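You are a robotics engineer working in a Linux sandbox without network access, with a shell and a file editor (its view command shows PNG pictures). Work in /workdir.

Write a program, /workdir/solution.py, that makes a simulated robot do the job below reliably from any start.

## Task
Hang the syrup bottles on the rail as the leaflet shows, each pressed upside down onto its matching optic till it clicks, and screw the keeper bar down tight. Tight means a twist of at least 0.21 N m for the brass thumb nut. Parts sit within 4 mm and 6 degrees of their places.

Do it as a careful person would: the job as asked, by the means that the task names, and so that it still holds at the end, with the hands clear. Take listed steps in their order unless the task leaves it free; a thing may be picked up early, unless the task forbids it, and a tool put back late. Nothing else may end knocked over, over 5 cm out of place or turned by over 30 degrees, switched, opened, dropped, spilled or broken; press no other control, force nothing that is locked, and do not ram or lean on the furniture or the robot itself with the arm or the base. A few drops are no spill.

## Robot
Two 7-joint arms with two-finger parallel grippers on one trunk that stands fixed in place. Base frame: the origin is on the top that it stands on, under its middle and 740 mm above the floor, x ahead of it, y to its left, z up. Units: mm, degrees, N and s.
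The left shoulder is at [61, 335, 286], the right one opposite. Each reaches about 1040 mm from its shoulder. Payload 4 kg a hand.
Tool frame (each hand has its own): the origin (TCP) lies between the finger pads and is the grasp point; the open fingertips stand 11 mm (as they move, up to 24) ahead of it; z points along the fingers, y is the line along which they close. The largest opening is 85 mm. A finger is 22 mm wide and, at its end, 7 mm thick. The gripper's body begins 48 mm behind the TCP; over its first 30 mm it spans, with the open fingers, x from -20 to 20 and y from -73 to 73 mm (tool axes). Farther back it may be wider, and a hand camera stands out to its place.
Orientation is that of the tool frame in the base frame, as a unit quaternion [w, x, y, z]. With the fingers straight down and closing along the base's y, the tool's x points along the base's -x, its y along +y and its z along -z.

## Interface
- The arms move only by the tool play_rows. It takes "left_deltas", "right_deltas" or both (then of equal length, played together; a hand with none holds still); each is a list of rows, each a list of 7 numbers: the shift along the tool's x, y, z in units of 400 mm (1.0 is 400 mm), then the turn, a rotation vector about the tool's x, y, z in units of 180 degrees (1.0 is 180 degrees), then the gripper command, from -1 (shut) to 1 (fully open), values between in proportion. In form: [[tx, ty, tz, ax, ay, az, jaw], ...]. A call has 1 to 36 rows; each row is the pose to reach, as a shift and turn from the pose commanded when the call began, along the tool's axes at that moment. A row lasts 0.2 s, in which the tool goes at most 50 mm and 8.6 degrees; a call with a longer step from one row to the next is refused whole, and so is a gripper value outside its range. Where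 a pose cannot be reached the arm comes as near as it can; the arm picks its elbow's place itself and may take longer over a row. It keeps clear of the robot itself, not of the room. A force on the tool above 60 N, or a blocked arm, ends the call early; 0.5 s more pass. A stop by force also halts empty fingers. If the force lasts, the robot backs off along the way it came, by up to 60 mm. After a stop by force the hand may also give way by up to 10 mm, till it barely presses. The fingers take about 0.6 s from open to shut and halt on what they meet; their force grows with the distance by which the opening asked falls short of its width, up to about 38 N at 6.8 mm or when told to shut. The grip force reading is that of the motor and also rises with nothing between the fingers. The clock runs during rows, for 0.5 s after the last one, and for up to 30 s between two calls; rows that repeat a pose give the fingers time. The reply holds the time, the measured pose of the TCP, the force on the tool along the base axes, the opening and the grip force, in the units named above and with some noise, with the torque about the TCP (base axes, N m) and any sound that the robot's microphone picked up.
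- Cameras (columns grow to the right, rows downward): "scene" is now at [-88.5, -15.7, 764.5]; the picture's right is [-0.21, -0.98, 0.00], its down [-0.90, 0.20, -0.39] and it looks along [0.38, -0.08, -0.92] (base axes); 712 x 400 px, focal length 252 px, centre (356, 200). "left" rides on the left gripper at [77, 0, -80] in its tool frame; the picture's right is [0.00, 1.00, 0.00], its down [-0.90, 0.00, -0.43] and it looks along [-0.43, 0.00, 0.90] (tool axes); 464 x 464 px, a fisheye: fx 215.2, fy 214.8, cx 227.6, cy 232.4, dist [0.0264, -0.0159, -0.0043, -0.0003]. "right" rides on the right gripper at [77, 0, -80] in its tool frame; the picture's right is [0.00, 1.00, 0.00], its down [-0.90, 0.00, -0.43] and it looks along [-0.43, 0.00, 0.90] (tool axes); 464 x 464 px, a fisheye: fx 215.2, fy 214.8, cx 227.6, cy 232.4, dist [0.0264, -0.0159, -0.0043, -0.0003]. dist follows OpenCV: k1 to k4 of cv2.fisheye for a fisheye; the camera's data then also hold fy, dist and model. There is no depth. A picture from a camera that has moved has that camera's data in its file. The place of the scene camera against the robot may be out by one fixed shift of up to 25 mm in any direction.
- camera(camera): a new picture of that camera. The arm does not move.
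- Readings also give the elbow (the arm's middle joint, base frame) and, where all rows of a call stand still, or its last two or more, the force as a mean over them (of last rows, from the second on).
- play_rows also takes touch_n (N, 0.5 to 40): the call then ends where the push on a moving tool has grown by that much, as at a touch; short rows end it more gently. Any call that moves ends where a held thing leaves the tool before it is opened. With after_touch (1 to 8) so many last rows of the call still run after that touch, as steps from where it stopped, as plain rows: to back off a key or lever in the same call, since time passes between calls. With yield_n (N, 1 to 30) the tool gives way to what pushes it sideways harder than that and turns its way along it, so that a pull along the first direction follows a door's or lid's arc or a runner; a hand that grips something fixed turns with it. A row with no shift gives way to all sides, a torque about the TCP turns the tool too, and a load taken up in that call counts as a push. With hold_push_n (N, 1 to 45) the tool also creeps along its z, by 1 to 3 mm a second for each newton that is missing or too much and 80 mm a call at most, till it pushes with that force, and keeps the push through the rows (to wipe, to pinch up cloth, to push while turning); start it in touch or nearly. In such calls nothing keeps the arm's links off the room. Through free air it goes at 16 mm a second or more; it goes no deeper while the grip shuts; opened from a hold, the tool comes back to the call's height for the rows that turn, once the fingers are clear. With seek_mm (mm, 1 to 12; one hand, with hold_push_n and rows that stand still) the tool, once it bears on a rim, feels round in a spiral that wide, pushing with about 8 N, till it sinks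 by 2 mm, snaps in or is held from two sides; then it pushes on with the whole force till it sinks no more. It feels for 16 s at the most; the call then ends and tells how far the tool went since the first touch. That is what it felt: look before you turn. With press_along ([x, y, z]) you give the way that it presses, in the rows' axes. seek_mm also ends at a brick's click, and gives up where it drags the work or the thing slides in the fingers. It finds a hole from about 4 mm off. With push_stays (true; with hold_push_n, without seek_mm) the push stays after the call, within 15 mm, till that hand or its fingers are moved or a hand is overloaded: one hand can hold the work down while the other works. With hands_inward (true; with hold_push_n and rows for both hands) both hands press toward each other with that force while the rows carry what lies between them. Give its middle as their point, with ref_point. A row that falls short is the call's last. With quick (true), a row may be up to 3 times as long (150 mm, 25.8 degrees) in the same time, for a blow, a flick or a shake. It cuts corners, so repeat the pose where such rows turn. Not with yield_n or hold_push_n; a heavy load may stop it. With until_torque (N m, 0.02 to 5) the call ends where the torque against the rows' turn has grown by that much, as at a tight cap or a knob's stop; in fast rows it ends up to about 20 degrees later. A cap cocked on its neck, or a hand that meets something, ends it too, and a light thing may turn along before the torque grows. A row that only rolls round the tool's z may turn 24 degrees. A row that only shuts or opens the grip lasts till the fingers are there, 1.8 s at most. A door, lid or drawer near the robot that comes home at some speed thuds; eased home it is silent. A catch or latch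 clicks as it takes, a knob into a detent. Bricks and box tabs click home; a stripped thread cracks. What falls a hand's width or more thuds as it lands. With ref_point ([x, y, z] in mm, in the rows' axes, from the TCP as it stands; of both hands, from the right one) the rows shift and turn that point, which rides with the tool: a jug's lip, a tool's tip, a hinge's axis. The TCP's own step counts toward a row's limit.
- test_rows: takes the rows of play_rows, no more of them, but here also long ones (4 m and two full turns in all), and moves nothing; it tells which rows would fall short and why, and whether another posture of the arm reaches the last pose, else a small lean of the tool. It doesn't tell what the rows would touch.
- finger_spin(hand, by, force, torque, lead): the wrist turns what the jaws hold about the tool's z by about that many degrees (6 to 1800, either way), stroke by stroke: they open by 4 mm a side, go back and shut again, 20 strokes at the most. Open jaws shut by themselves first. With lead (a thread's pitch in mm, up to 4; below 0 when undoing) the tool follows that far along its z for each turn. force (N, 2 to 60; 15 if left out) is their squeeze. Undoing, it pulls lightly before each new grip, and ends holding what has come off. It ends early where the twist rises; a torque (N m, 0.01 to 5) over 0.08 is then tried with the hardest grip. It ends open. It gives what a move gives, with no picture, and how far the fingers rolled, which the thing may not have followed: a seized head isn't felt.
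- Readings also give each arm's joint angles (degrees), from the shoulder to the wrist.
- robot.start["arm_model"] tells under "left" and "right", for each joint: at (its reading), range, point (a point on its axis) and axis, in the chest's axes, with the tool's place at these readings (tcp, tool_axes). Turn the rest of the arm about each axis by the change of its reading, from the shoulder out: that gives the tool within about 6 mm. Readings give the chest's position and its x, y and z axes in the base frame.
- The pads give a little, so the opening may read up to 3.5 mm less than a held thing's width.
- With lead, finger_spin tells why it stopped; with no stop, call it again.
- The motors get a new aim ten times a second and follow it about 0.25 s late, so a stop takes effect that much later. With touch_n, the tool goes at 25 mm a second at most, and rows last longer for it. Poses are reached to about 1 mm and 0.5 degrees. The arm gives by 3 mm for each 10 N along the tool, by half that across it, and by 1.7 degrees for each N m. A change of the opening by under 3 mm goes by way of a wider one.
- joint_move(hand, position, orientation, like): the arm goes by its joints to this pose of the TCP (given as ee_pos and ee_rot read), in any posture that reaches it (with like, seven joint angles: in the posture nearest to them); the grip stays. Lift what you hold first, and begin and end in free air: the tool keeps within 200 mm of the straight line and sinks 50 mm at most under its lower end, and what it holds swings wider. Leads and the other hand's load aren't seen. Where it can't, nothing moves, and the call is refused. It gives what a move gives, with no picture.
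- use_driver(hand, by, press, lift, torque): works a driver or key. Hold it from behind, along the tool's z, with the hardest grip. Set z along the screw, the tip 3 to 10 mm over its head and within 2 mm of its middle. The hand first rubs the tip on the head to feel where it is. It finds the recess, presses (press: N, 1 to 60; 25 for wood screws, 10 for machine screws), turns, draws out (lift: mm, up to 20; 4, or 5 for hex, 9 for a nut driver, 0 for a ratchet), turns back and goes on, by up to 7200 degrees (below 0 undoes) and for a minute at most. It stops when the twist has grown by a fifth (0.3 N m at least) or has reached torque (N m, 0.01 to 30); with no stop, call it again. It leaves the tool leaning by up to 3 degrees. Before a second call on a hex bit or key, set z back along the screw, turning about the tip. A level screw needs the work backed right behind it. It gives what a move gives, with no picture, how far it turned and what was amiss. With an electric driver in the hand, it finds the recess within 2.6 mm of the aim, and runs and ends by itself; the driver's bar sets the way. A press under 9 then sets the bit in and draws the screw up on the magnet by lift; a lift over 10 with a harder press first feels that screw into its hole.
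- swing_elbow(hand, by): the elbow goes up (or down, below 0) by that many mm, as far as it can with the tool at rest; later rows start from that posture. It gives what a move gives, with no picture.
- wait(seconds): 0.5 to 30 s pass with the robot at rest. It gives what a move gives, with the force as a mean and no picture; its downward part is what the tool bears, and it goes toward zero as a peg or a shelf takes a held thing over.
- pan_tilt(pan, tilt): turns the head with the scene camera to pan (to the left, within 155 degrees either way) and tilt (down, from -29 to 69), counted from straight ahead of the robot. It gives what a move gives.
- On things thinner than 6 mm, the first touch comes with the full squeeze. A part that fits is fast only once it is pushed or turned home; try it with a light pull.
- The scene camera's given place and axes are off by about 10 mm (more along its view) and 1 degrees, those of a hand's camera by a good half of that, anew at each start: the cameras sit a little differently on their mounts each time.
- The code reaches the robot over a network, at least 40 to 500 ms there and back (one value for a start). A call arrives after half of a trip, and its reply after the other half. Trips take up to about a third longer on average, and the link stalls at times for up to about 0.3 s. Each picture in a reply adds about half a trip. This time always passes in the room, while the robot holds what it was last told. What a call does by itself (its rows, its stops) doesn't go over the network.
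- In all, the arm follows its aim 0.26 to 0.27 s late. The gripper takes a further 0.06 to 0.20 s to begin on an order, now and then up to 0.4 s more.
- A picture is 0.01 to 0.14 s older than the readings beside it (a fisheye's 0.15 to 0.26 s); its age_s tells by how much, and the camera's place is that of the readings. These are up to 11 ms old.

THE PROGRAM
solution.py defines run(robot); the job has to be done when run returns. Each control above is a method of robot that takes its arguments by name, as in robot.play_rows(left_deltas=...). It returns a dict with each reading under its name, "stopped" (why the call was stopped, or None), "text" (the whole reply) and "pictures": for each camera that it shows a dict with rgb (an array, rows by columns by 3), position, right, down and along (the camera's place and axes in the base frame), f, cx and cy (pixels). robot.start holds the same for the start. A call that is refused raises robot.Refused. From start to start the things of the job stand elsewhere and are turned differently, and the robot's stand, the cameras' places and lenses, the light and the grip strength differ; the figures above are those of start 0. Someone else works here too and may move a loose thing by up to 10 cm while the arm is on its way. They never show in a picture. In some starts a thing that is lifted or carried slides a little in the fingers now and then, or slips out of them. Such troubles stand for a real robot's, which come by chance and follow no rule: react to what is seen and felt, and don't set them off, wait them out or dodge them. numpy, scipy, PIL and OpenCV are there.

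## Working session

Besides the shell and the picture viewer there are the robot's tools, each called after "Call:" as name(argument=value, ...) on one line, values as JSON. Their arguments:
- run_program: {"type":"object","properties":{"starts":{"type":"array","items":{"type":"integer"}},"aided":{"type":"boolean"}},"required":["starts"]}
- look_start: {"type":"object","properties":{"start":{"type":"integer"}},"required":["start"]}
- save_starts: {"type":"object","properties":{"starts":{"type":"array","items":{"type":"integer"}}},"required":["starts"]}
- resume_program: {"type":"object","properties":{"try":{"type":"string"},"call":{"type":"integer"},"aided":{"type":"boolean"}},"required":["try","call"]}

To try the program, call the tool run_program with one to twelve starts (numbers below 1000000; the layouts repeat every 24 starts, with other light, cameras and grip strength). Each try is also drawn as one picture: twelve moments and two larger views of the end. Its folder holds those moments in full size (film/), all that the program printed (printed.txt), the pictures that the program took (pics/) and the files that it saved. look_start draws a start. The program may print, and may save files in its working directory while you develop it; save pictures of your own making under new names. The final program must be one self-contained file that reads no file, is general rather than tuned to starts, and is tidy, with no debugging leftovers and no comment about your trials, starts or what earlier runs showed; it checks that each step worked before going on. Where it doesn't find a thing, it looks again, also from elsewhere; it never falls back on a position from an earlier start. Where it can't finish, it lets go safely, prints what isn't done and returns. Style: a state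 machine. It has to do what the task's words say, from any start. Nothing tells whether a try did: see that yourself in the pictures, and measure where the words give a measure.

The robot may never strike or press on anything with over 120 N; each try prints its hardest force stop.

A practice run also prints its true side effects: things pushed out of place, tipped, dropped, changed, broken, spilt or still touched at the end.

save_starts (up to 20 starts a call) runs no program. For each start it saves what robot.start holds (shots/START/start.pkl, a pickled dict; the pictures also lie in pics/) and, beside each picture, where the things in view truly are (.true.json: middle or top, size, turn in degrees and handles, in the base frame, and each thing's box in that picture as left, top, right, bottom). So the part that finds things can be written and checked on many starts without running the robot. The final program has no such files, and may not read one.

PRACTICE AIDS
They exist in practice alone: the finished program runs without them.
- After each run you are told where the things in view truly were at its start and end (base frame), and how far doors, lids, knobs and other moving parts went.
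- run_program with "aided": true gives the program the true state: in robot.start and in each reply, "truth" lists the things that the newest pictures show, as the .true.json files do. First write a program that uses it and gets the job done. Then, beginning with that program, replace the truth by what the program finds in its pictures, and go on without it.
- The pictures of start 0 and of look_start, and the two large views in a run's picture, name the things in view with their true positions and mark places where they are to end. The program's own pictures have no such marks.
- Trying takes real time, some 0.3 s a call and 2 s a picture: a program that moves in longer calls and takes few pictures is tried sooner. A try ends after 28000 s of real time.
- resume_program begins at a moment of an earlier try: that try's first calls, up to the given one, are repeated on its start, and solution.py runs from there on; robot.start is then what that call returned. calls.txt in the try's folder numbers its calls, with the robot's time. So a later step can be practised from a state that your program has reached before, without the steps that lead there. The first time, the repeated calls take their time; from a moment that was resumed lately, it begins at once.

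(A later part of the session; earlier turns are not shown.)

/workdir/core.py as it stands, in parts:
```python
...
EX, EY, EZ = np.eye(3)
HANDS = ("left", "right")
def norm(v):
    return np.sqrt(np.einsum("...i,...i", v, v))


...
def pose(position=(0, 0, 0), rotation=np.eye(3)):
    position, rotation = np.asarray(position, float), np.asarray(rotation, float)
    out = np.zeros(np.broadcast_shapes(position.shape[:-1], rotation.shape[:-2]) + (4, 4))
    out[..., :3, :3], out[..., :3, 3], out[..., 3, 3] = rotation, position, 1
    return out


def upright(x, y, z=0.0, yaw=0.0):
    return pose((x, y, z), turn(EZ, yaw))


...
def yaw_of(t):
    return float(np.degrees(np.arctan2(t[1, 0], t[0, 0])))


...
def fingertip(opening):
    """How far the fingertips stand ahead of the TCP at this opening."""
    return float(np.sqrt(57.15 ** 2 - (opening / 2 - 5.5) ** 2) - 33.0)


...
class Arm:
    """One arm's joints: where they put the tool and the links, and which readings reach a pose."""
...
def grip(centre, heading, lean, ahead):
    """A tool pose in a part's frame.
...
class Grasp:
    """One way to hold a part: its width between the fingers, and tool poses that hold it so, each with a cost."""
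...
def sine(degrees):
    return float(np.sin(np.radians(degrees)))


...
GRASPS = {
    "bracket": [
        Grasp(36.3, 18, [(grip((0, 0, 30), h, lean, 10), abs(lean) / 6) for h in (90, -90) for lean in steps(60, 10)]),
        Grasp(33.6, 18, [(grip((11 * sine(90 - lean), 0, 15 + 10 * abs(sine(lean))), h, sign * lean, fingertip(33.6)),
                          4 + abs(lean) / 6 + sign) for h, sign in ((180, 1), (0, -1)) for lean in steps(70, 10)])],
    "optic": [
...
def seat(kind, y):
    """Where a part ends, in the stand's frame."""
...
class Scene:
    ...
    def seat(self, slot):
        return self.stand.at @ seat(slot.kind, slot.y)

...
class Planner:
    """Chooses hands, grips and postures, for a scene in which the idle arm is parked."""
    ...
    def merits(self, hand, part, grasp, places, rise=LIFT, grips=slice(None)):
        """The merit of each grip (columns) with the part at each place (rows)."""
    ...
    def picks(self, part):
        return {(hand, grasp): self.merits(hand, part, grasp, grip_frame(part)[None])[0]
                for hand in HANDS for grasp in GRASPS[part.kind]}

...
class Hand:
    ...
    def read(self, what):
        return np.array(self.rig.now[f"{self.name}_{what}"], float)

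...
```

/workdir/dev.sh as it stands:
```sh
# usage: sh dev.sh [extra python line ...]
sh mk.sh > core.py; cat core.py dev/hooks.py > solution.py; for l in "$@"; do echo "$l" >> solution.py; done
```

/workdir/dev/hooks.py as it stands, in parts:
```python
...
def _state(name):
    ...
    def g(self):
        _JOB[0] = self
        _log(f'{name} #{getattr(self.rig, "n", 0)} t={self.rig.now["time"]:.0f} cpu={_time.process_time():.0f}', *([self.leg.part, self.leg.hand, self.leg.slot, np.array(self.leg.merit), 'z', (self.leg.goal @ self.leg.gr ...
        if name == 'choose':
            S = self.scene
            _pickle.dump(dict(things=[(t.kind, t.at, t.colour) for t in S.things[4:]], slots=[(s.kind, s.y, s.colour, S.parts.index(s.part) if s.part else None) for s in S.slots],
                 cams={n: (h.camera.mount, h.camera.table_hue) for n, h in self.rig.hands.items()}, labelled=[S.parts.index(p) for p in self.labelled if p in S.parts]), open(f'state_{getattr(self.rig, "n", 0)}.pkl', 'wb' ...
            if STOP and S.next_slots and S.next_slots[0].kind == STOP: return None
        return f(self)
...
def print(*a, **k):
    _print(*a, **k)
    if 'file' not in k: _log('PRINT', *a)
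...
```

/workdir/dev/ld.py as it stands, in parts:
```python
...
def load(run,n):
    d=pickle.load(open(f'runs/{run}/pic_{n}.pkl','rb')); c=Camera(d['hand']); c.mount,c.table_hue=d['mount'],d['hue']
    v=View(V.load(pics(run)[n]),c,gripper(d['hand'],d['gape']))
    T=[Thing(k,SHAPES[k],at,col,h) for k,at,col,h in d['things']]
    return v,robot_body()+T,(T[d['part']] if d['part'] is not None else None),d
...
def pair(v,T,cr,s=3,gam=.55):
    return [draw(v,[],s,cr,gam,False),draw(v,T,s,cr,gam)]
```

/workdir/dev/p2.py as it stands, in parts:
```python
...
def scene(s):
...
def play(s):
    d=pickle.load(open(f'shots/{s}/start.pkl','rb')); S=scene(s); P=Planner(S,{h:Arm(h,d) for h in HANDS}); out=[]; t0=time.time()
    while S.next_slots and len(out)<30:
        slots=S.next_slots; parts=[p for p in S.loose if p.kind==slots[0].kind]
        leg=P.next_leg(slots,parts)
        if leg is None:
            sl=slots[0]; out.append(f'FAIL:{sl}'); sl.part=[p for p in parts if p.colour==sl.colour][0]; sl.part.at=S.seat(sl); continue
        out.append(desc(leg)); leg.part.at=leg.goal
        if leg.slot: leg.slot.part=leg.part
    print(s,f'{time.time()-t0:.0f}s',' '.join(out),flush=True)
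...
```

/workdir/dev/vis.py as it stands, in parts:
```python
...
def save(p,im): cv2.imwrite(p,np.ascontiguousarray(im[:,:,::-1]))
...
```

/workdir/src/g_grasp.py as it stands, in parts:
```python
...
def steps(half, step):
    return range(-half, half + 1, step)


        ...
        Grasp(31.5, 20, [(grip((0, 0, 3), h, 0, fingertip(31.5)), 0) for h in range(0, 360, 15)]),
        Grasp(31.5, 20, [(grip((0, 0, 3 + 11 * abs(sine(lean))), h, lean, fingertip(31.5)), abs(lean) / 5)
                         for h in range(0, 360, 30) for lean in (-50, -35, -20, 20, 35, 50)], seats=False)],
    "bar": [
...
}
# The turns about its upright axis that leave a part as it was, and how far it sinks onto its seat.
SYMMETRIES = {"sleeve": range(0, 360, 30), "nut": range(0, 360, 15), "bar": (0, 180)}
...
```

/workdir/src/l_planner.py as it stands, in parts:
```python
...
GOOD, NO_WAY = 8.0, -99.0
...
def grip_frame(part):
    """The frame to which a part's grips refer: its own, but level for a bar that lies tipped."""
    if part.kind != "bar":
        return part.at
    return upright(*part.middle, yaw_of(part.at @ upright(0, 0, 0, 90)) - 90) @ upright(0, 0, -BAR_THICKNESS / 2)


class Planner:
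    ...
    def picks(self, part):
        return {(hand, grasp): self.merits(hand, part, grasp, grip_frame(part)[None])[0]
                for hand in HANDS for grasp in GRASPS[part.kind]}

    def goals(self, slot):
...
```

```bash
cd /workdir && export OMP_NUM_THREADS=1 OPENBLAS_NUM_THREADS=1 && ls -l --time-style=full-iso runs/018_start52 runs/018_start52/pics runs/018_start52/film | awk '{print $7,$9}' | cut -c1-8,19- | tr '\n' ' '; python - <<'E'
s=open('dev/hooks.py').read()
s=s.replace("cpu={_time.process_time():.0f}'","cpu={_time.process_time():.0f} wall={_time.strftime(\"%M:%S\")}'")
open('dev/hooks.py','w').write(s)
E
cat > dev/q4.py <<'E'
from dev.p2 import *
import sys
for s in (17,20,13,1,15,14,12,0,22):
    d=pickle.load(open(f'shots/{s}/start.pkl','rb')); S=scene(s); P=Planner(S,{h:Arm(h,d) for h in HANDS})
    for sl in S.slots:
        if sl.kind!='nut':
            sl.part=[p for p in S.loose if p.kind==sl.kind and p.colour==sl.colour][0]; sl.part.at=S.seat(sl)
    n=min(S.loose,key=lambda p:norm(p.middle))
    print(s,n.middle,{k[0][0]+str(GRASPS['nut'].index(k[1])):(int((m>-90).sum()),m.max().round()) for k,m in P.picks(n).items()})
    for spare in (20,12):
      G=[(h,lean,off) for h in range(0,360,15) for lean in (-50,-40,-30,-20,-10,0,10,20,30,40,50) for off in (-6,0,6)]
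      g=Grasp(31.5,spare,[(grip((0,0,3+11*abs(sine(l))),h,l,fingertip(31.5))@pose((o,0,0)),0) for h,l,o in G],seats=False)
      for hand in HANDS:
        m=P.merits(hand,n,g,n.at[None]@upright(0,0,0,-yaw_of(n.at)))[0]; i=np.argsort(-m)[:6]
        print('   ',spare,hand,int((m>-90).sum()),[(G[j],int(m[j])) for j in i if m[j]>-90])
E
python -m dev.q4
```

```text
    00:00:00 calls.txt 19:25:32 film 00:00:00 film.png 19:24:42 log.txt 19:21:30 pic_14.pkl 19:21:39 pic_18.pkl 19:21:54 pic_24.pkl 19:22:01 pic_28.pkl 19:22:11 pic_32.pkl 19:23:32 pic_37.pkl 19:23:53 pic_46.pkl 19:24:00 pic_49.pkl 19:24:38 pic_61.pkl 19:21:07 pic_9.pkl 19:24:38 pics 19:24:42 printed.txt 19:20:32 solution.py 19:22:45 state_32.pkl 19:24:38 state_61.pkl       00:00:00 00_0s.png 00:00:00 01_13s.png 00:00:00 02_22s.png 00:00:00 03_34s.png 00:00:00 04_46s.png 00:00:00 05_57s.png 00:00:00 06_62s.png 00:00:00 07_77s.png 00:00:00 08_116s.png 00:00:00 09_129s.png 00:00:00 10_136s.png 00:00:00 11_153s.png       00:00:00 000_left.json 00:00:00 000_left.png 00:00:00 000_right.json 00:00:00 000_right.png 00:00:00 000_scene.json 00:00:00 000_scene.png 00:00:00 013_right.json 00:00:00 013_right.png 00:00:00 021_right.json 00:00:00 021_right.png 00:00:00 026_right.json 00:00:00 026_right.png 00:00:00 034_left.json 00:00:00 034_left.png 00:00:00 039_left.json 00:00:00 039_left.png 00:00:00 044_left.json 00:00:00 044_left.png 00:00:00 051_left.json 00:00:00 051_left.png 00:00:00 062_left.json 00:00:00 062_left.png 00:00:00 065_left.json 00:00:00 065_left.png 00:00:00 079_left.json 00:00:00 079_left.png 17 [ 81. -50.  10.] {'l0': (0, np.float64(-99.0)), 'l1': (0, np.float64(-99.0)), 'r0': (0, np.float64(-99.0)), 'r1': (0, np.float64(-99.0))}
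    20 left 14 [((285, -20, 6), 21), ((75, 20, -6), 21), ((285, -30, -6), 20), ((195, 10, -6), 19), ((255, -20, 6), 19), ((105, 30, 6), 19)]
    20 right 4 [((195, 10, -6), 19), ((30, -40, 6), 18), ((210, 40, -6), 18), ((210, 50, -6), 15)]
    12 left 20 [((285, -20, 6), 20), ((75, 20, -6), 20), ((285, -30, -6), 20), ((195, 10, -6), 20), ((75, 10, -6), 20), ((270, -20, 6), 20)]
    12 right 7 [((195, 10, -6), 20), ((30, -30, 6), 19), ((210, 30, -6), 19), ((30, -40, 6), 18), ((210, 40, -6), 18), ((210, 20, -6), 18)]
20 [ 79. -38.  10.] {'l0': (0, np.float64(-99.0)), 'l1': (0, np.float64(-99.0)), 'r0': (0, np.float64(-99.0)), 'r1': (0, np.float64(-99.0))}
    20 left 6 [((285, -30, 6), 19), ((285, -30, 0), 19), ((15, -30, 0), 18), ((285, -30, -6), 17), ((105, 30, 6), 16), ((105, 30, 0), 16)]
    20 right 1 [((15, -30, 0), 18)]
    12 left 7 [((285, -30, 0), 19), ((285, -30, 6), 18), ((15, -30, 0), 18), ((210, 40, -6), 18), ((30, -40, 6), 18), ((210, 50, -6), 16)]
    12 right 4 [((15, -30, 0), 18), ((30, -40, 6), 17), ((210, 40, -6), 17), ((210, 50, -6), 14)]
13 [  76. -126.   10.] {'l0': (13, np.float64(23.0)), 'l1': (8, np.float64(24.0)), 'r0': (0, np.float64(-99.0)), 'r1': (2, np.float64(-4.0))}
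    20 left 176 [((30, 20, 6), 26), ((210, -20, -6), 26), ((180, -20, -6), 26), ((0, 20, 6), 26), ((195, -20, -6), 26), ((15, 20, 6), 26)]
    20 right 14 [((285, 10, -6), 6), ((285, 10, 0), 4), ((300, 10, -6), 4), ((300, 10, 0), 2), ((285, 10, 6), 2), ((165, -20, 6), 1)]
    12 left 184 [((30, 20, 6), 24), ((210, -20, -6), 24), ((180, -20, -6), 24), ((0, 20, 6), 24), ((195, -20, -6), 24), ((15, 20, 6), 24)]
    12 right 17 [((270, 10, -6), 7), ((285, 10, -6), 6), ((270, 10, 0), 5), ((285, 10, 0), 4), ((300, 10, -6), 4), ((270, 10, 6), 3)]
1 [  61. -133.   10.] {'l0': (22, np.float64(23.0)), 'l1': (12, np.float64(24.0)), 'r0': (0, np.float64(-99.0)), 'r1': (5, np.float64(20.0))}
    20 left 254 [((0, 20, 6), 25), ((180, -20, -6), 25), ((15, 20, 6), 25), ((195, -20, -6), 25), ((45, 20, 6), 25), ((225, -20, -6), 25)]
    20 right 35 [((75, -20, 6), 22), ((75, -20, 0), 20), ((75, -20, -6), 18), ((255, 20, 6), 18), ((240, 20, 6), 16), ((60, -20, -6), 16)]
    12 left 254 [((0, 20, 6), 24), ((180, -20, -6), 24), ((15, 20, 6), 24), ((195, -20, -6), 24), ((45, 20, 6), 24), ((225, -20, -6), 24)]
    12 right 35 [((75, -20, 6), 20), ((75, -20, 0), 20), ((75, -20, -6), 18), ((255, 20, 6), 18), ((240, 20, 6), 16), ((60, -20, -6), 16)]
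15 [  62. -110.   10.] {'l0': (18, np.float64(23.0)), 'l1': (10, np.float64(24.0)), 'r0': (0, np.float64(-99.0)), 'r1': (0, np.float64(-99.0))}
    20 left 184 [((45, 20, 6), 26), ((225, -20, -6), 26), ((15, 20, 6), 26), ((195, -20, -6), 26), ((240, -20, -6), 25), ((30, 20, 6), 25)]
    20 right 21 [((75, -10, 6), 12), ((240, 10, -6), 10), ((60, -10, 6), 10), ((75, -10, 0), 10), ((240, 10, 0), 8), ((60, -10, 0), 8)]
    12 left 184 [((45, 20, 6), 24), ((225, -20, -6), 24), ((15, 20, 6), 24), ((195, -20, -6), 24), ((240, -20, -6), 24), ((30, 20, 6), 24)]
    12 right 21 [((75, -10, 6), 12), ((240, 10, -6), 10), ((60, -10, 6), 10), ((75, -10, 0), 10), ((240, 10, 0), 8), ((60, -10, 0), 8)]
14 [87. 56. 10.] {'l0': (0, np.float64(-99.0)), 'l1': (11, np.float64(24.0)), 'r0': (0, np.float64(-99.0)), 'r1': (20, np.float64(24.0))}
    20 left 97 [((180, 40, 6), 28), ((0, -40, -6), 28), ((0, -30, -6), 27), ((180, 30, 6), 27), ((195, 50, 6), 27), ((180, 50, 6), 26)]
    20 right 171 [((0, -40, -6), 27), ((180, 40, 6), 27), ((15, -30, -6), 27), ((180, 30, 6), 27), ((30, -30, -6), 27), ((0, -30, -6), 27)]
    12 left 99 [((180, 40, 6), 26), ((0, -40, -6), 26), ((195, 50, 6), 26), ((0, -30, -6), 26), ((180, 30, 6), 26), ((180, 50, 6), 26)]
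    12 right 177 [((0, -40, -6), 26), ((180, 40, 6), 26), ((15, -30, -6), 26), ((180, 30, 6), 26), ((30, -30, -6), 26), ((0, -30, -6), 26)]
12 [ 40. 132.  10.] {'l0': (0, np.float64(-99.0)), 'l1': (6, np.float64(22.0)), 'r0': (21, np.float64(23.0)), 'r1': (22, np.float64(24.0))}
    20 left 83 [((165, 50, 6), 27), ((345, -50, -6), 24), ((165, 50, 0), 22), ((345, -40, 0), 21), ((165, 40, 0), 21), ((345, -40, -6), 20)]
    20 right 390 [((345, -40, -6), 27), ((165, 40, 6), 27), ((345, -30, -6), 27), ((165, 30, 6), 27), ((0, -30, -6), 27), ((180, 30, 6), 27)]
    12 left 83 [((165, 50, 6), 26), ((345, -50, -6), 24), ((345, -40, 0), 21), ((165, 40, 0), 21), ((165, 50, 0), 21), ((345, -40, -6), 20)]
    12 right 390 [((345, -40, -6), 26), ((165, 40, 6), 26), ((345, -30, -6), 26), ((165, 30, 6), 26), ((0, -30, -6), 26), ((180, 30, 6), 26)]
0 [ 21. 151.  10.] {'l0': (0, np.float64(-99.0)), 'l1': (5, np.float64(12.0)), 'r0': (24, np.float64(23.0)), 'r1': (21, np.float64(24.0))}
    20 left 36 [((195, -30, 6), 15), ((15, 30, -6), 15), ((105, 20, -6), 15), ((195, -30, 0), 14), ((15, 30, 0), 14), ((105, 20, 0), 13)]
    20 right 325 [((0, -30, -6), 27), ((180, 30, 6), 27), ((0, -20, -6), 26), ((15, -20, -6), 26), ((195, 20, 6), 26), ((180, 20, 6), 26)]
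    12 left 36 [((195, -30, 6), 15), ((15, 30, -6), 15), ((105, 20, -6), 15), ((195, -30, 0), 14), ((15, 30, 0), 14), ((105, 20, 0), 13)]
    12 right 325 [((0, -30, -6), 26), ((180, 30, 6), 26), ((0, -40, -6), 25), ((180, 40, 6), 25), ((0, -20, -6), 24), ((15, -20, -6), 24)]
22 [ 57. 208.  10.] {'l0': (0, np.float64(-99.0)), 'l1': (1, np.float64(20.0)), 'r0': (14, np.float64(23.0)), 'r1': (15, np.float64(24.0))}
    20 left 22 [((105, 40, 6), 26), ((105, 40, 0), 24), ((105, 40, -6), 20), ((90, 30, -6), 14), ((285, -30, 6), 13), ((105, 30, -6), 12)]
    20 right 232 [((135, 20, 6), 26), ((150, 20, 6), 26), ((165, 20, 6), 26), ((45, 20, 6), 26), ((225, -20, -6), 26), ((60, 20, 6), 26)]
    12 left 22 [((105, 40, 6), 26), ((105, 40, 0), 23), ((105, 40, -6), 19), ((90, 30, -6), 14), ((285, -30, 6), 13), ((105, 30, -6), 12)]
    12 right 232 [((120, 30, 6), 25), ((135, 20, 6), 24), ((150, 20, 6), 24), ((165, 20, 6), 24), ((45, 20, 6), 24), ((225, -20, -6), 24)]
```

```bash
cd /workdir && python - <<'E'
s=open('src/g_grasp.py').read()
s=s.replace('''        Grasp(31.5, 20, [(grip((0, 0, 3 + 11 * abs(sine(lean))), h, lean, fingertip(31.5)), abs(lean) / 5)
                         for h in range(0, 360, 30) for lean in (-50, -35, -20, 20, 35, 50)], seats=False)],''','''        Grasp(31.5, 20, [(grip((0, 0, 3 + 11 * abs(sine(lean))), h, lean, fingertip(31.5)), abs(lean) / 5)
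                         for h in range(0, 360, 30) for lean in (-35, -20, 20, 35)], seats=False)],''')
s=s.replace('''# The turns about its upright''','''# A finer choice of grips, for a small part that stands in a corner.
CRAMPED = {kind: Grasp(width, 16, [(grip((0, 0, low + 11 * abs(sine(lean))), h, lean, fingertip(width)) @ pose(aside * EX),
                                    abs(lean) / 5 + abs(aside) / 2) for h in range(0, 360, 15) for lean in steps(60, 10)
                                   for aside in (-4, 0, 4)], seats=False)
           for kind, width, low in (("nut", 31.5, 3), ("sleeve", 21.4, 22))}
# The turns about its upright''')
open('src/g_grasp.py','w').write(s)
s=open('src/l_planner.py').read()
s=s.replace('''        return {(hand, grasp): self.merits(hand, part, grasp, grip_frame(part)[None])[0]
                for hand in HANDS for grasp in GRASPS[part.kind]}
''','''        def rate(grasps):
            return {(hand, grasp): self.merits(hand, part, grasp, grip_frame(part)[None])[0]
                    for hand in HANDS for grasp in grasps}

        picks = rate(GRASPS[part.kind])
        if part.kind in CRAMPED and max(merits.max() for merits in picks.values()) < GOOD:
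            picks.update(rate([CRAMPED[part.kind]]))
        return picks
''')
open('src/l_planner.py','w').write(s)
E
sh dev.sh 'ONLY=("sleeve","bar","nut")'
```

```text
(no output)
```

Call:
run_program(starts=[57,55], aided=true)

```text
start 57: the program ran to its end; ended at 247 s after 109 calls; force stops 0; side effects: hang bar is still touched; picture: runs/019_start57/film.png
truly, at the start (base frame, mm): rail bracket middle [220.0, -499.0, 21.0], turned 19.0 degrees; red optic middle [357.0, -569.0, 52.0], turned -170.0 degrees; rail bracket middle [435.0, -508.0, 21.0], turned 137.0 degrees; yellow optic middle [221.0, -587.0, 52.0], turned -178.0 degrees; rail bracket middle [306.0, -183.0, 21.0], turned 43.0 degrees; green optic middle [403.0, -690.0, 52.0], turned 50.0 degrees; spacer sleeve middle [96.0, -49.0, 23.0], turned -178.0 degrees; spacer sleeve middle [266.0, 104.0, 23.0], turned -59.0 degrees; keeper bar middle [364.0, -338.0, 12.0], turned 87.0 degrees; red syrup bottle middle [374.0, 139.0, 75.0], turned -117.0 degrees; yellow syrup bottle middle [372.0, 0.0, 75.0], turned -56.0 degrees; green syrup bottle middle [311.0, -91.0, 75.0], turned -61.0 degrees; brass thumb nut middle [276.0, -324.0, 9.0], turned 165.0 degrees; brass thumb nut middle [273.0, 24.0, 9.0], turned 113.0 degrees
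truly, at the end (base frame, mm): rail bracket middle [220.0, -499.0, 21.0], turned 19.0 degrees; red optic middle [357.0, -569.0, 52.0], turned -170.0 degrees; rail bracket middle [435.0, -508.0, 21.0], turned 137.0 degrees; yellow optic middle [221.0, -587.0, 52.0], turned -178.0 degrees; rail bracket middle [306.0, -183.0, 21.0], turned 43.0 degrees; green optic middle [403.0, -690.0, 52.0], turned 50.0 degrees; spacer sleeve middle [201.0, -85.0, 231.0], turned 123.0 degrees; spacer sleeve middle [201.0, -395.0, 231.0], turned -63.0 degrees; keeper bar middle [361.0, -338.0, 15.0], turned 87.0 degrees; red syrup bottle middle [374.0, 139.0, 75.0], turned -117.0 degrees; yellow syrup bottle middle [372.0, 0.0, 75.0], turned -56.0 degrees; green syrup bottle middle [311.0, -91.0, 75.0], turned -61.0 degrees; brass thumb nut middle [276.0, -324.0, 9.0], turned 165.0 degrees; brass thumb nut middle [273.0, 24.0, 9.0], turned 113.0 degrees; leaflet middle [19.0, -638.0, 133.0], turned 109.0 degrees
Setback: the fingers did not close on the bar.
Giving up: no recovery.

start 55: the program ran to its end; ended at 285 s after 135 calls; force stops 0; side effects: none; picture: runs/019_start55/film.png
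truly, at the start (base frame, mm): rail bracket middle [415.0, -603.0, 21.0], turned 176.0 degrees; red optic middle [130.0, -635.0, 52.0], turned -134.0 degrees; rail bracket middle [324.0, -534.0, 21.0], turned -156.0 degrees; yellow optic middle [173.0, -543.0, 52.0], turned -153.0 degrees; rail bracket middle [324.0, -271.0, 21.0], turned -3.0 degrees; green optic middle [263.0, -417.0, 52.0], turned -106.0 degrees; spacer sleeve middle [346.0, -405.0, 23.0], turned -104.0 degrees; spacer sleeve middle [325.0, -350.0, 23.0], turned 149.0 degrees; keeper bar middle [400.0, -240.0, 16.0], turned 90.0 degrees; red syrup bottle middle [284.0, 183.0, 75.0], turned -95.0 degrees; yellow syrup bottle middle [302.0, -104.0, 75.0], turned -128.0 degrees; green syrup bottle middle [145.0, -10.0, 75.0], turned -90.0 degrees; brass thumb nut middle [358.0, -2.0, 9.0], turned -77.0 degrees; brass thumb nut middle [396.0, 125.0, 9.0], turned 172.0 degrees
truly, at the end (base frame, mm): rail bracket middle [415.0, -603.0, 21.0], turned 176.0 degrees; red optic middle [130.0, -635.0, 52.0], turned -134.0 degrees; rail bracket middle [324.0, -534.0, 21.0], turned -156.0 degrees; yellow optic middle [173.0, -543.0, 52.0], turned -153.0 degrees; rail bracket middle [324.0, -271.0, 21.0], turned -3.0 degrees; green optic middle [263.0, -417.0, 52.0], turned -106.0 degrees; spacer sleeve middle [200.0, -395.0, 231.0], turned -135.0 degrees; spacer sleeve middle [201.0, -85.0, 231.0], turned -152.0 degrees; keeper bar middle [200.0, -241.0, 258.0], turned 90.0 degrees; red syrup bottle middle [284.0, 183.0, 75.0], turned -95.0 degrees; yellow syrup bottle middle [302.0, -104.0, 75.0], turned -128.0 degrees; green syrup bottle middle [145.0, -10.0, 75.0], turned -90.0 degrees; brass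 thumb nut middle [358.0, -2.0, 9.0], turned -77.0 degrees; brass thumb nut middle [412.0, 51.0, 9.0], turned -158.0 degrees; leaflet middle [-66.0, -646.0, 133.0], turned 95.0 degrees
Setback: the left arm was stopped: stopped (left hand): the held thing left the tool; the commanded pose is now the measured one.
Giving up: no recovery.
```

```bash
cd /workdir; for r in 019_start57 019_start55; do echo == $r; cut -c1-1400 runs/$r/log.txt | sed 's/  */ /g' | grep -v "find_\|^carry\|^release\|^grasp\|^inspect\|^align\|^insert\|follow_held"; done
```

```text
== 019_start57
survey #0 t=0 cpu=1 wall=30:09
 #6 pic right
 #11 pic right
 #15 pic right
 #21 pic left
 #25 pic left
 #29 pic left
search #29 t=60 cpu=23 wall=31:36
choose #29 t=60 cpu=23 wall=31:36
approach #29 t=60 cpu=31 wall=31:45 sleeve right right sleeve [27. 27.] z [-2.2 1.3 -9.7]
 #39 pic right ([266.0, 104.0, 23.0], -59.0, 0, [0.0, 45.0])
 follow_part sleeve 0.81 change [ 0.6 -1.1 0. 0. 0. -0. ]
 #41 play_rows {'touch_n': 5} pos [269.7 102.6 40.2] F [ 0.9 -0.4 0.6] w 43.2 | None | 
 #48 pic right ([199.0, -394.0, 321.0], -60.0, 0, [298.0, 343.0])
 sight: move [ 2.1 -1.2 -90.6] [-0.5 0.2 -0.2] seat off [ 1.7 -0.8 -0.8 0.2 -0. 0.2] in hand [ 1.4 0.4 -0.7 0.2 -0.1 0.2] home [ 205.7 -397.6 248.2] bias [ 0.1 -0.6 0.6]
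 #51 pic right ([201.0, -395.0, 305.0], -60.0, 0, [283.0, 328.0])
 sight: move [ 0. -0.2 -75.4] [ 0. 0.3 -0.2] seat off [ 1.4 -0.4 -1. 0.2 -0. 0.2] in hand [ 1.6 0.6 -0.9 0.2 -0.2 0.2] home [ 205.4 -397.6 247.6] bias [ 0.1 -0.4 0.7]
 home_in 6 [ 0.4 -1.2 -0.1] [-0.2 -0.3 -0.1]
 #58 play_rows {'touch_n': 4} pos [ 205. -397.3 283.4] F [-0.9 -0.4 -0.9] w 21.6 | stopped in row 13 (right hand): TOUCH | 
 #59 play_rows {'hold_push_n': 10, 'seek_mm': 4} pos [ 205. -398.6 249.3] F [0.8 0.8 0.4] w 21.3 | stopped in row 8 (right hand): it sank and bears again, or is held from two sides; the commanded pose is now the measured one | the right tool went since the first touch: [0.2, -0.9, -0.2]
 #63 pic right ([201.0, -395.0, 231.0], -63.0, 0, [209.0, 254.0])
 seated off [ 0.3 -0.6 2.8 0.2 -0.2 0.2]
choose #63 t=157 cpu=33 wall=33:27
approach #63 t=157 cpu=35 wall=33:30 sleeve left left sleeve [18.9 30. ] z [-0. 2.6 -9.7]
 #72 pic left ([96.0, -49.0, 23.0], -178.0, 0, [0.0, 45.0])
 follow_part sleeve 0.80 change [-0.3 2. 0. -0. 0. 0. ]
 #74 play_rows {'touch_n': 5} pos [ 94.9 -47.9 42.3] F [0.1 1.4 0.1] w 43.5 | None | 
 #80 pic left ([198.0, -87.0, 319.0], 123.0, 0, [296.0, 341.0])
 sight: move [ 2.5 1.6 -88.8] [ 0. -0. -0.] seat off [-0.7 1.7 -1.3 -0.3 -0.3 -0.1] in hand [1.4 0.3 0.2 0. 0.3 0. ] home [201.1 -84.8 249.8] bias [0.1 0.5 0.2]
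 #83 pic left ([201.0, -85.0, 306.0], 123.0, 0, [283.0, 329.0])
 sight: move [ 0.4 0. -76.3] [ 0.1 -0.1 -0. ] seat off [-0.4 1.9 -1.3 -0.4 -0.3 -0.1] in hand [ 1.7 0.4 -0.2 0. 0.4 0.1] home [201.7 -84.6 250.1] bias [ 0.1 0.4 -0.4]
 home_in 6 [0.1 0.8 0. ] [-0.1 0.1 0. ]
 #90 play_rows {'touch_n': 4} pos [201.7 -84.6 251.6] F [-0.4 0.6 -0.2] w 22.0 | stopped in row 24 (left hand): TOUCH | 
 #91 play_rows {'hold_push_n': 10} pos [201.4 -84.6 251.7] F [-0.5 2. 10.2] w 22.0 | None | 
 #95 pic left ([201.0, -85.0, 231.0], 123.0, 0, [209.0, 254.0])
 seated off [-0.4 4.4 -0.5 2.4 -0.4 -0.1]
choose #95 t=212 cpu=38 wall=34:42
approach #95 t=212 cpu=40 wall=34:44 bar right None [16.3 30. ] z [ 0. 0. -10.]
 #106 pic right ([364.0, -338.0, 12.0], 87.0, 36, [0.0, 24.0])
 follow_part bar 0.72 change [ -1.3 -0.4 -1.1 0.1 -10.5 0. ]
 #108 play_rows {'touch_n': 5} pos [ 358.9 -384.4 28.2] F [ 0.1 -0.5 -0.7] w 52.1 | None | 
PRINT Setback: the fingers did not close on the bar.
recover #109 t=246 cpu=40 wall=35:15
PRINT Giving up: no recovery.
== 019_start55
survey #0 t=0 cpu=1 wall=30:09
 #6 pic right
 #10 pic right
 #15 pic right
 #25 pic left
 #29 pic left
 #33 pic left
search #33 t=70 cpu=21 wall=31:42
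choose #33 t=70 cpu=21 wall=31:42
approach #33 t=70 cpu=31 wall=31:52 sleeve right right sleeve [27. 27.] z [-2.6 0. -9.7]
 #41 pic right ([346.0, -405.0, 23.0], -104.0, 0, [0.0, 45.0])
 follow_part sleeve 0.73 change [-2. 0.8 0. 0. -0. 0. ]
 #43 play_rows {'touch_n': 5} pos [ 347.1 -404.6 40.7] F [ 0.1 0. -0.2] w 43.4 | None | 
 #50 pic right ([202.0, -396.0, 321.0], -135.0, 0, [298.0, 343.0])
 sight: move [ -1. 0.8 -89.7] [ 0.1 0.5 -0.1] seat off [-1.1 -0.5 -0.3 0.1 -0.1 -0.1] in hand [ 0.3 0.2 -0.7 0. -0.4 0.1] home [ 201.7 -395.8 249.1] bias [-0.4 -0.4 0.8]
 #53 pic right ([202.0, -394.0, 305.0], -135.0, 0, [282.0, 327.0])
 sight: move [ -0.7 -0.9 -74. ] [ 0. 0.1 -0.2] seat off [-1.2 -0.2 -0.4 0. -0. -0.1] in hand [ 0.3 0.2 -0.8 0. -0.4 0.1] home [ 201.7 -395.7 249. ] bias [-0.4 -0.1 0.6]
 home_in 6 [-0. -0.4 -0.8] [-0. 0. 0.1]
 #60 play_rows {'touch_n': 4} pos [ 201.7 -396.1 249.6] F [-0.6 0.1 0.2] w 21.1 | stopped in row 24 (right hand): TOUCH | 
 #61 play_rows {'hold_push_n': 10} pos [ 201.8 -396.1 249.6] F [-1.9 -0.2 9.6] w 21.1 | None | 
 #65 pic right ([201.0, -396.0, 231.0], -135.0, 0, [209.0, 254.0])
 seated off [ 0.5 0.3 1.8 1.3 0.6 -0.1]
choose #65 t=154 cpu=32 wall=33:21
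approach #65 t=154 cpu=36 wall=33:24 sleeve right left sleeve [27. 30.] z [-2.6 0. -9.7]
 #70 pic right ([325.0, -350.0, 23.0], 149.0, 0, [0.0, 45.0])
 follow_part sleeve 0.57 change [-2. 0.6 0. 0. -0. -0. ]
 #72 play_rows {'touch_n': 5} pos [ 326.4 -351.6 41.3] F [-0.3 -0.7 -0.2] w 43.0 | None | 
 #79 pic right ([201.0, -85.0, 320.0], -152.0, 0, [297.0, 342.0])
 sight: move [ -0.4 0.6 -89. ] [-0. 0.1 0.5] seat off [-1.5 0.7 -0.2 -0.1 0. -0.1] in hand [-0.8 -0.1 -0.2 -0.2 -0.2 -0.6] home [201.9 -82.7 249.4] bias [-0.6 -0.7 0.7]
 #82 pic right ([201.0, -84.0, 306.0], -152.0, 0, [284.0, 329.0])
 sight: move [ -0.4 -1.3 -75.2] [-0.1 0.1 0.4] seat off [-2. 0.7 0.2 -0. -0.1 -0. ] in hand [-0.8 -0. -0.4 -0.2 -0.2 -0.6] home [201.8 -83.3 249.6] bias [-0.7 -0.7 0.6]
 home_in 6 [-0.4 0.6 -0.6] [-0.3 0.2 0.2]
 #89 play_rows {'touch_n': 4} pos [201.7 -83.6 250.2] F [0.1 0.2 1. ] w 21.3 | stopped in row 24 (right hand): TOUCH | 
 #90 play_rows {'hold_push_n': 10} pos [201.9 -83.5 250.1] F [-1.6 -0.7 9.7] w 21.3 | None | 
 #94 pic right ([201.0, -85.0, 231.0], -152.0, 0, [209.0, 254.0])
 seated off [-4.9 1.1 -0.9 1. 2.8 -0. ]
choose #94 t=205 cpu=40 wall=34:35
approach #94 t=205 cpu=41 wall=34:37 bar right bar [30. 30.] z [ 0. -0. -10.]
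 #99 pic right ([400.0, -240.0, 16.0], 90.0, 0, [12.0, 20.0])
 follow_part bar 0.81 change [-1.4 0.7 0.1 -0.5 0.7 0. ]
 #101 play_rows {'touch_n': 5} pos [ 399.5 -240.3 35.4] F [ 0.4 -0.2 0.9] w 52.4 | None | 
 #107 pic right ([201.0, -240.0, 302.0], 90.0, 0, [297.0, 307.0])
 sight: move [ 0.1 -0.6 -43.3] [-3.2 0.9 0.3] seat off [ 0.9 -0.4 -0. -0. 0.1 0. ] in hand [ 0.9 1.3 0.4 3.4 -0.9 -0.1] home [ 201. -240.9 278. ] bias [-0.6 -0.7 0.7]
 #110 pic right ([203.0, -241.0, 288.0], 90.0, 3, [281.0, 295.0])
 sight: move [ -5.2 -1.1 -29.3] [-0.9 0. -0.4] seat off [-2.8 -1.7 0.1 -0.1 -0.5 0.1] in hand [ 0.9 1.4 0.3 3.3 -0.9 -0.1] home [ 196.8 -242.6 278.3] bias [-0.5 -0.3 0.5]
 home_in 6 [-0.9 -0.2 0.4] [-0.2 0.1 -0.2]
 #117 play_rows {'touch_n': 4} pos [ 196.6 -243. 299. ] F [ 0.5 0. -1.4] w 29.8 | stopped in row 3 (right hand): TOUCH | 
 #118 play_rows {'hold_push_n': 12, 'seek_mm': 4} pos [ 198.4 -240.9 277.5] F [ 0.3 -0.6 -1.6] w 29.8 | stopped in row 8 (right hand): it sank and bears again, or is held from two sides; the commanded pose is now the measured one | the right tool went since the first touch: [1.8, 2.3, -21.5]
 #122 pic right ([200.0, -241.0, 258.0], 90.0, 0, [254.0, 262.0])
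 seated off [-1.5 -1.8 0.8 0.3 0.9 -0. ]
choose #122 t=252 cpu=43 wall=35:42
approach #122 t=252 cpu=49 wall=35:48 nut left left nut [23.3 28.5] z [ 0. -0. -10.]
 #130 pic left ([396.0, 125.0, 9.0], 172.0, 0, [0.0, 18.0])
 follow_part nut 0.82 change [ 0.9 1.1 -0. -0. 0. -0. ]
 #132 play_rows {'touch_n': 5} pos [399.6 125.2 25.5] F [ 0.4 1.1 -0.8] w 51.4 | None | 
 #135 joint_move {} pos [396.8 26.5 231.6] F [-1.4 -0.6 2.4] w 0.0 | stopped (left hand): the held thing left the tool; the commanded pose is now the measured one | heard: thud
PRINT Setback: the left arm was stopped: stopped (left hand): the held thing left the tool; the commanded pose is now the measured one.
recover #135 t=285 cpu=49 wall=36:23
PRINT Giving up: no recovery.
```

```bash
cd /workdir && export OMP_NUM_THREADS=1 OPENBLAS_NUM_THREADS=1 && cat > dev/q5.py <<'E'
from dev.ld import *
v,T,p,d=load('019_start57',106)
a=pair(v,T,(0,0,464,464),1.5,.8)
f=cv2.imread('runs/019_start57/film.png')[600:1000,760:1160,::-1]
V.save('v/a.png',np.hstack(a+[cv2.resize(f,(696,696))]))
E
python -m dev.q5
```

```text
(no output)
```

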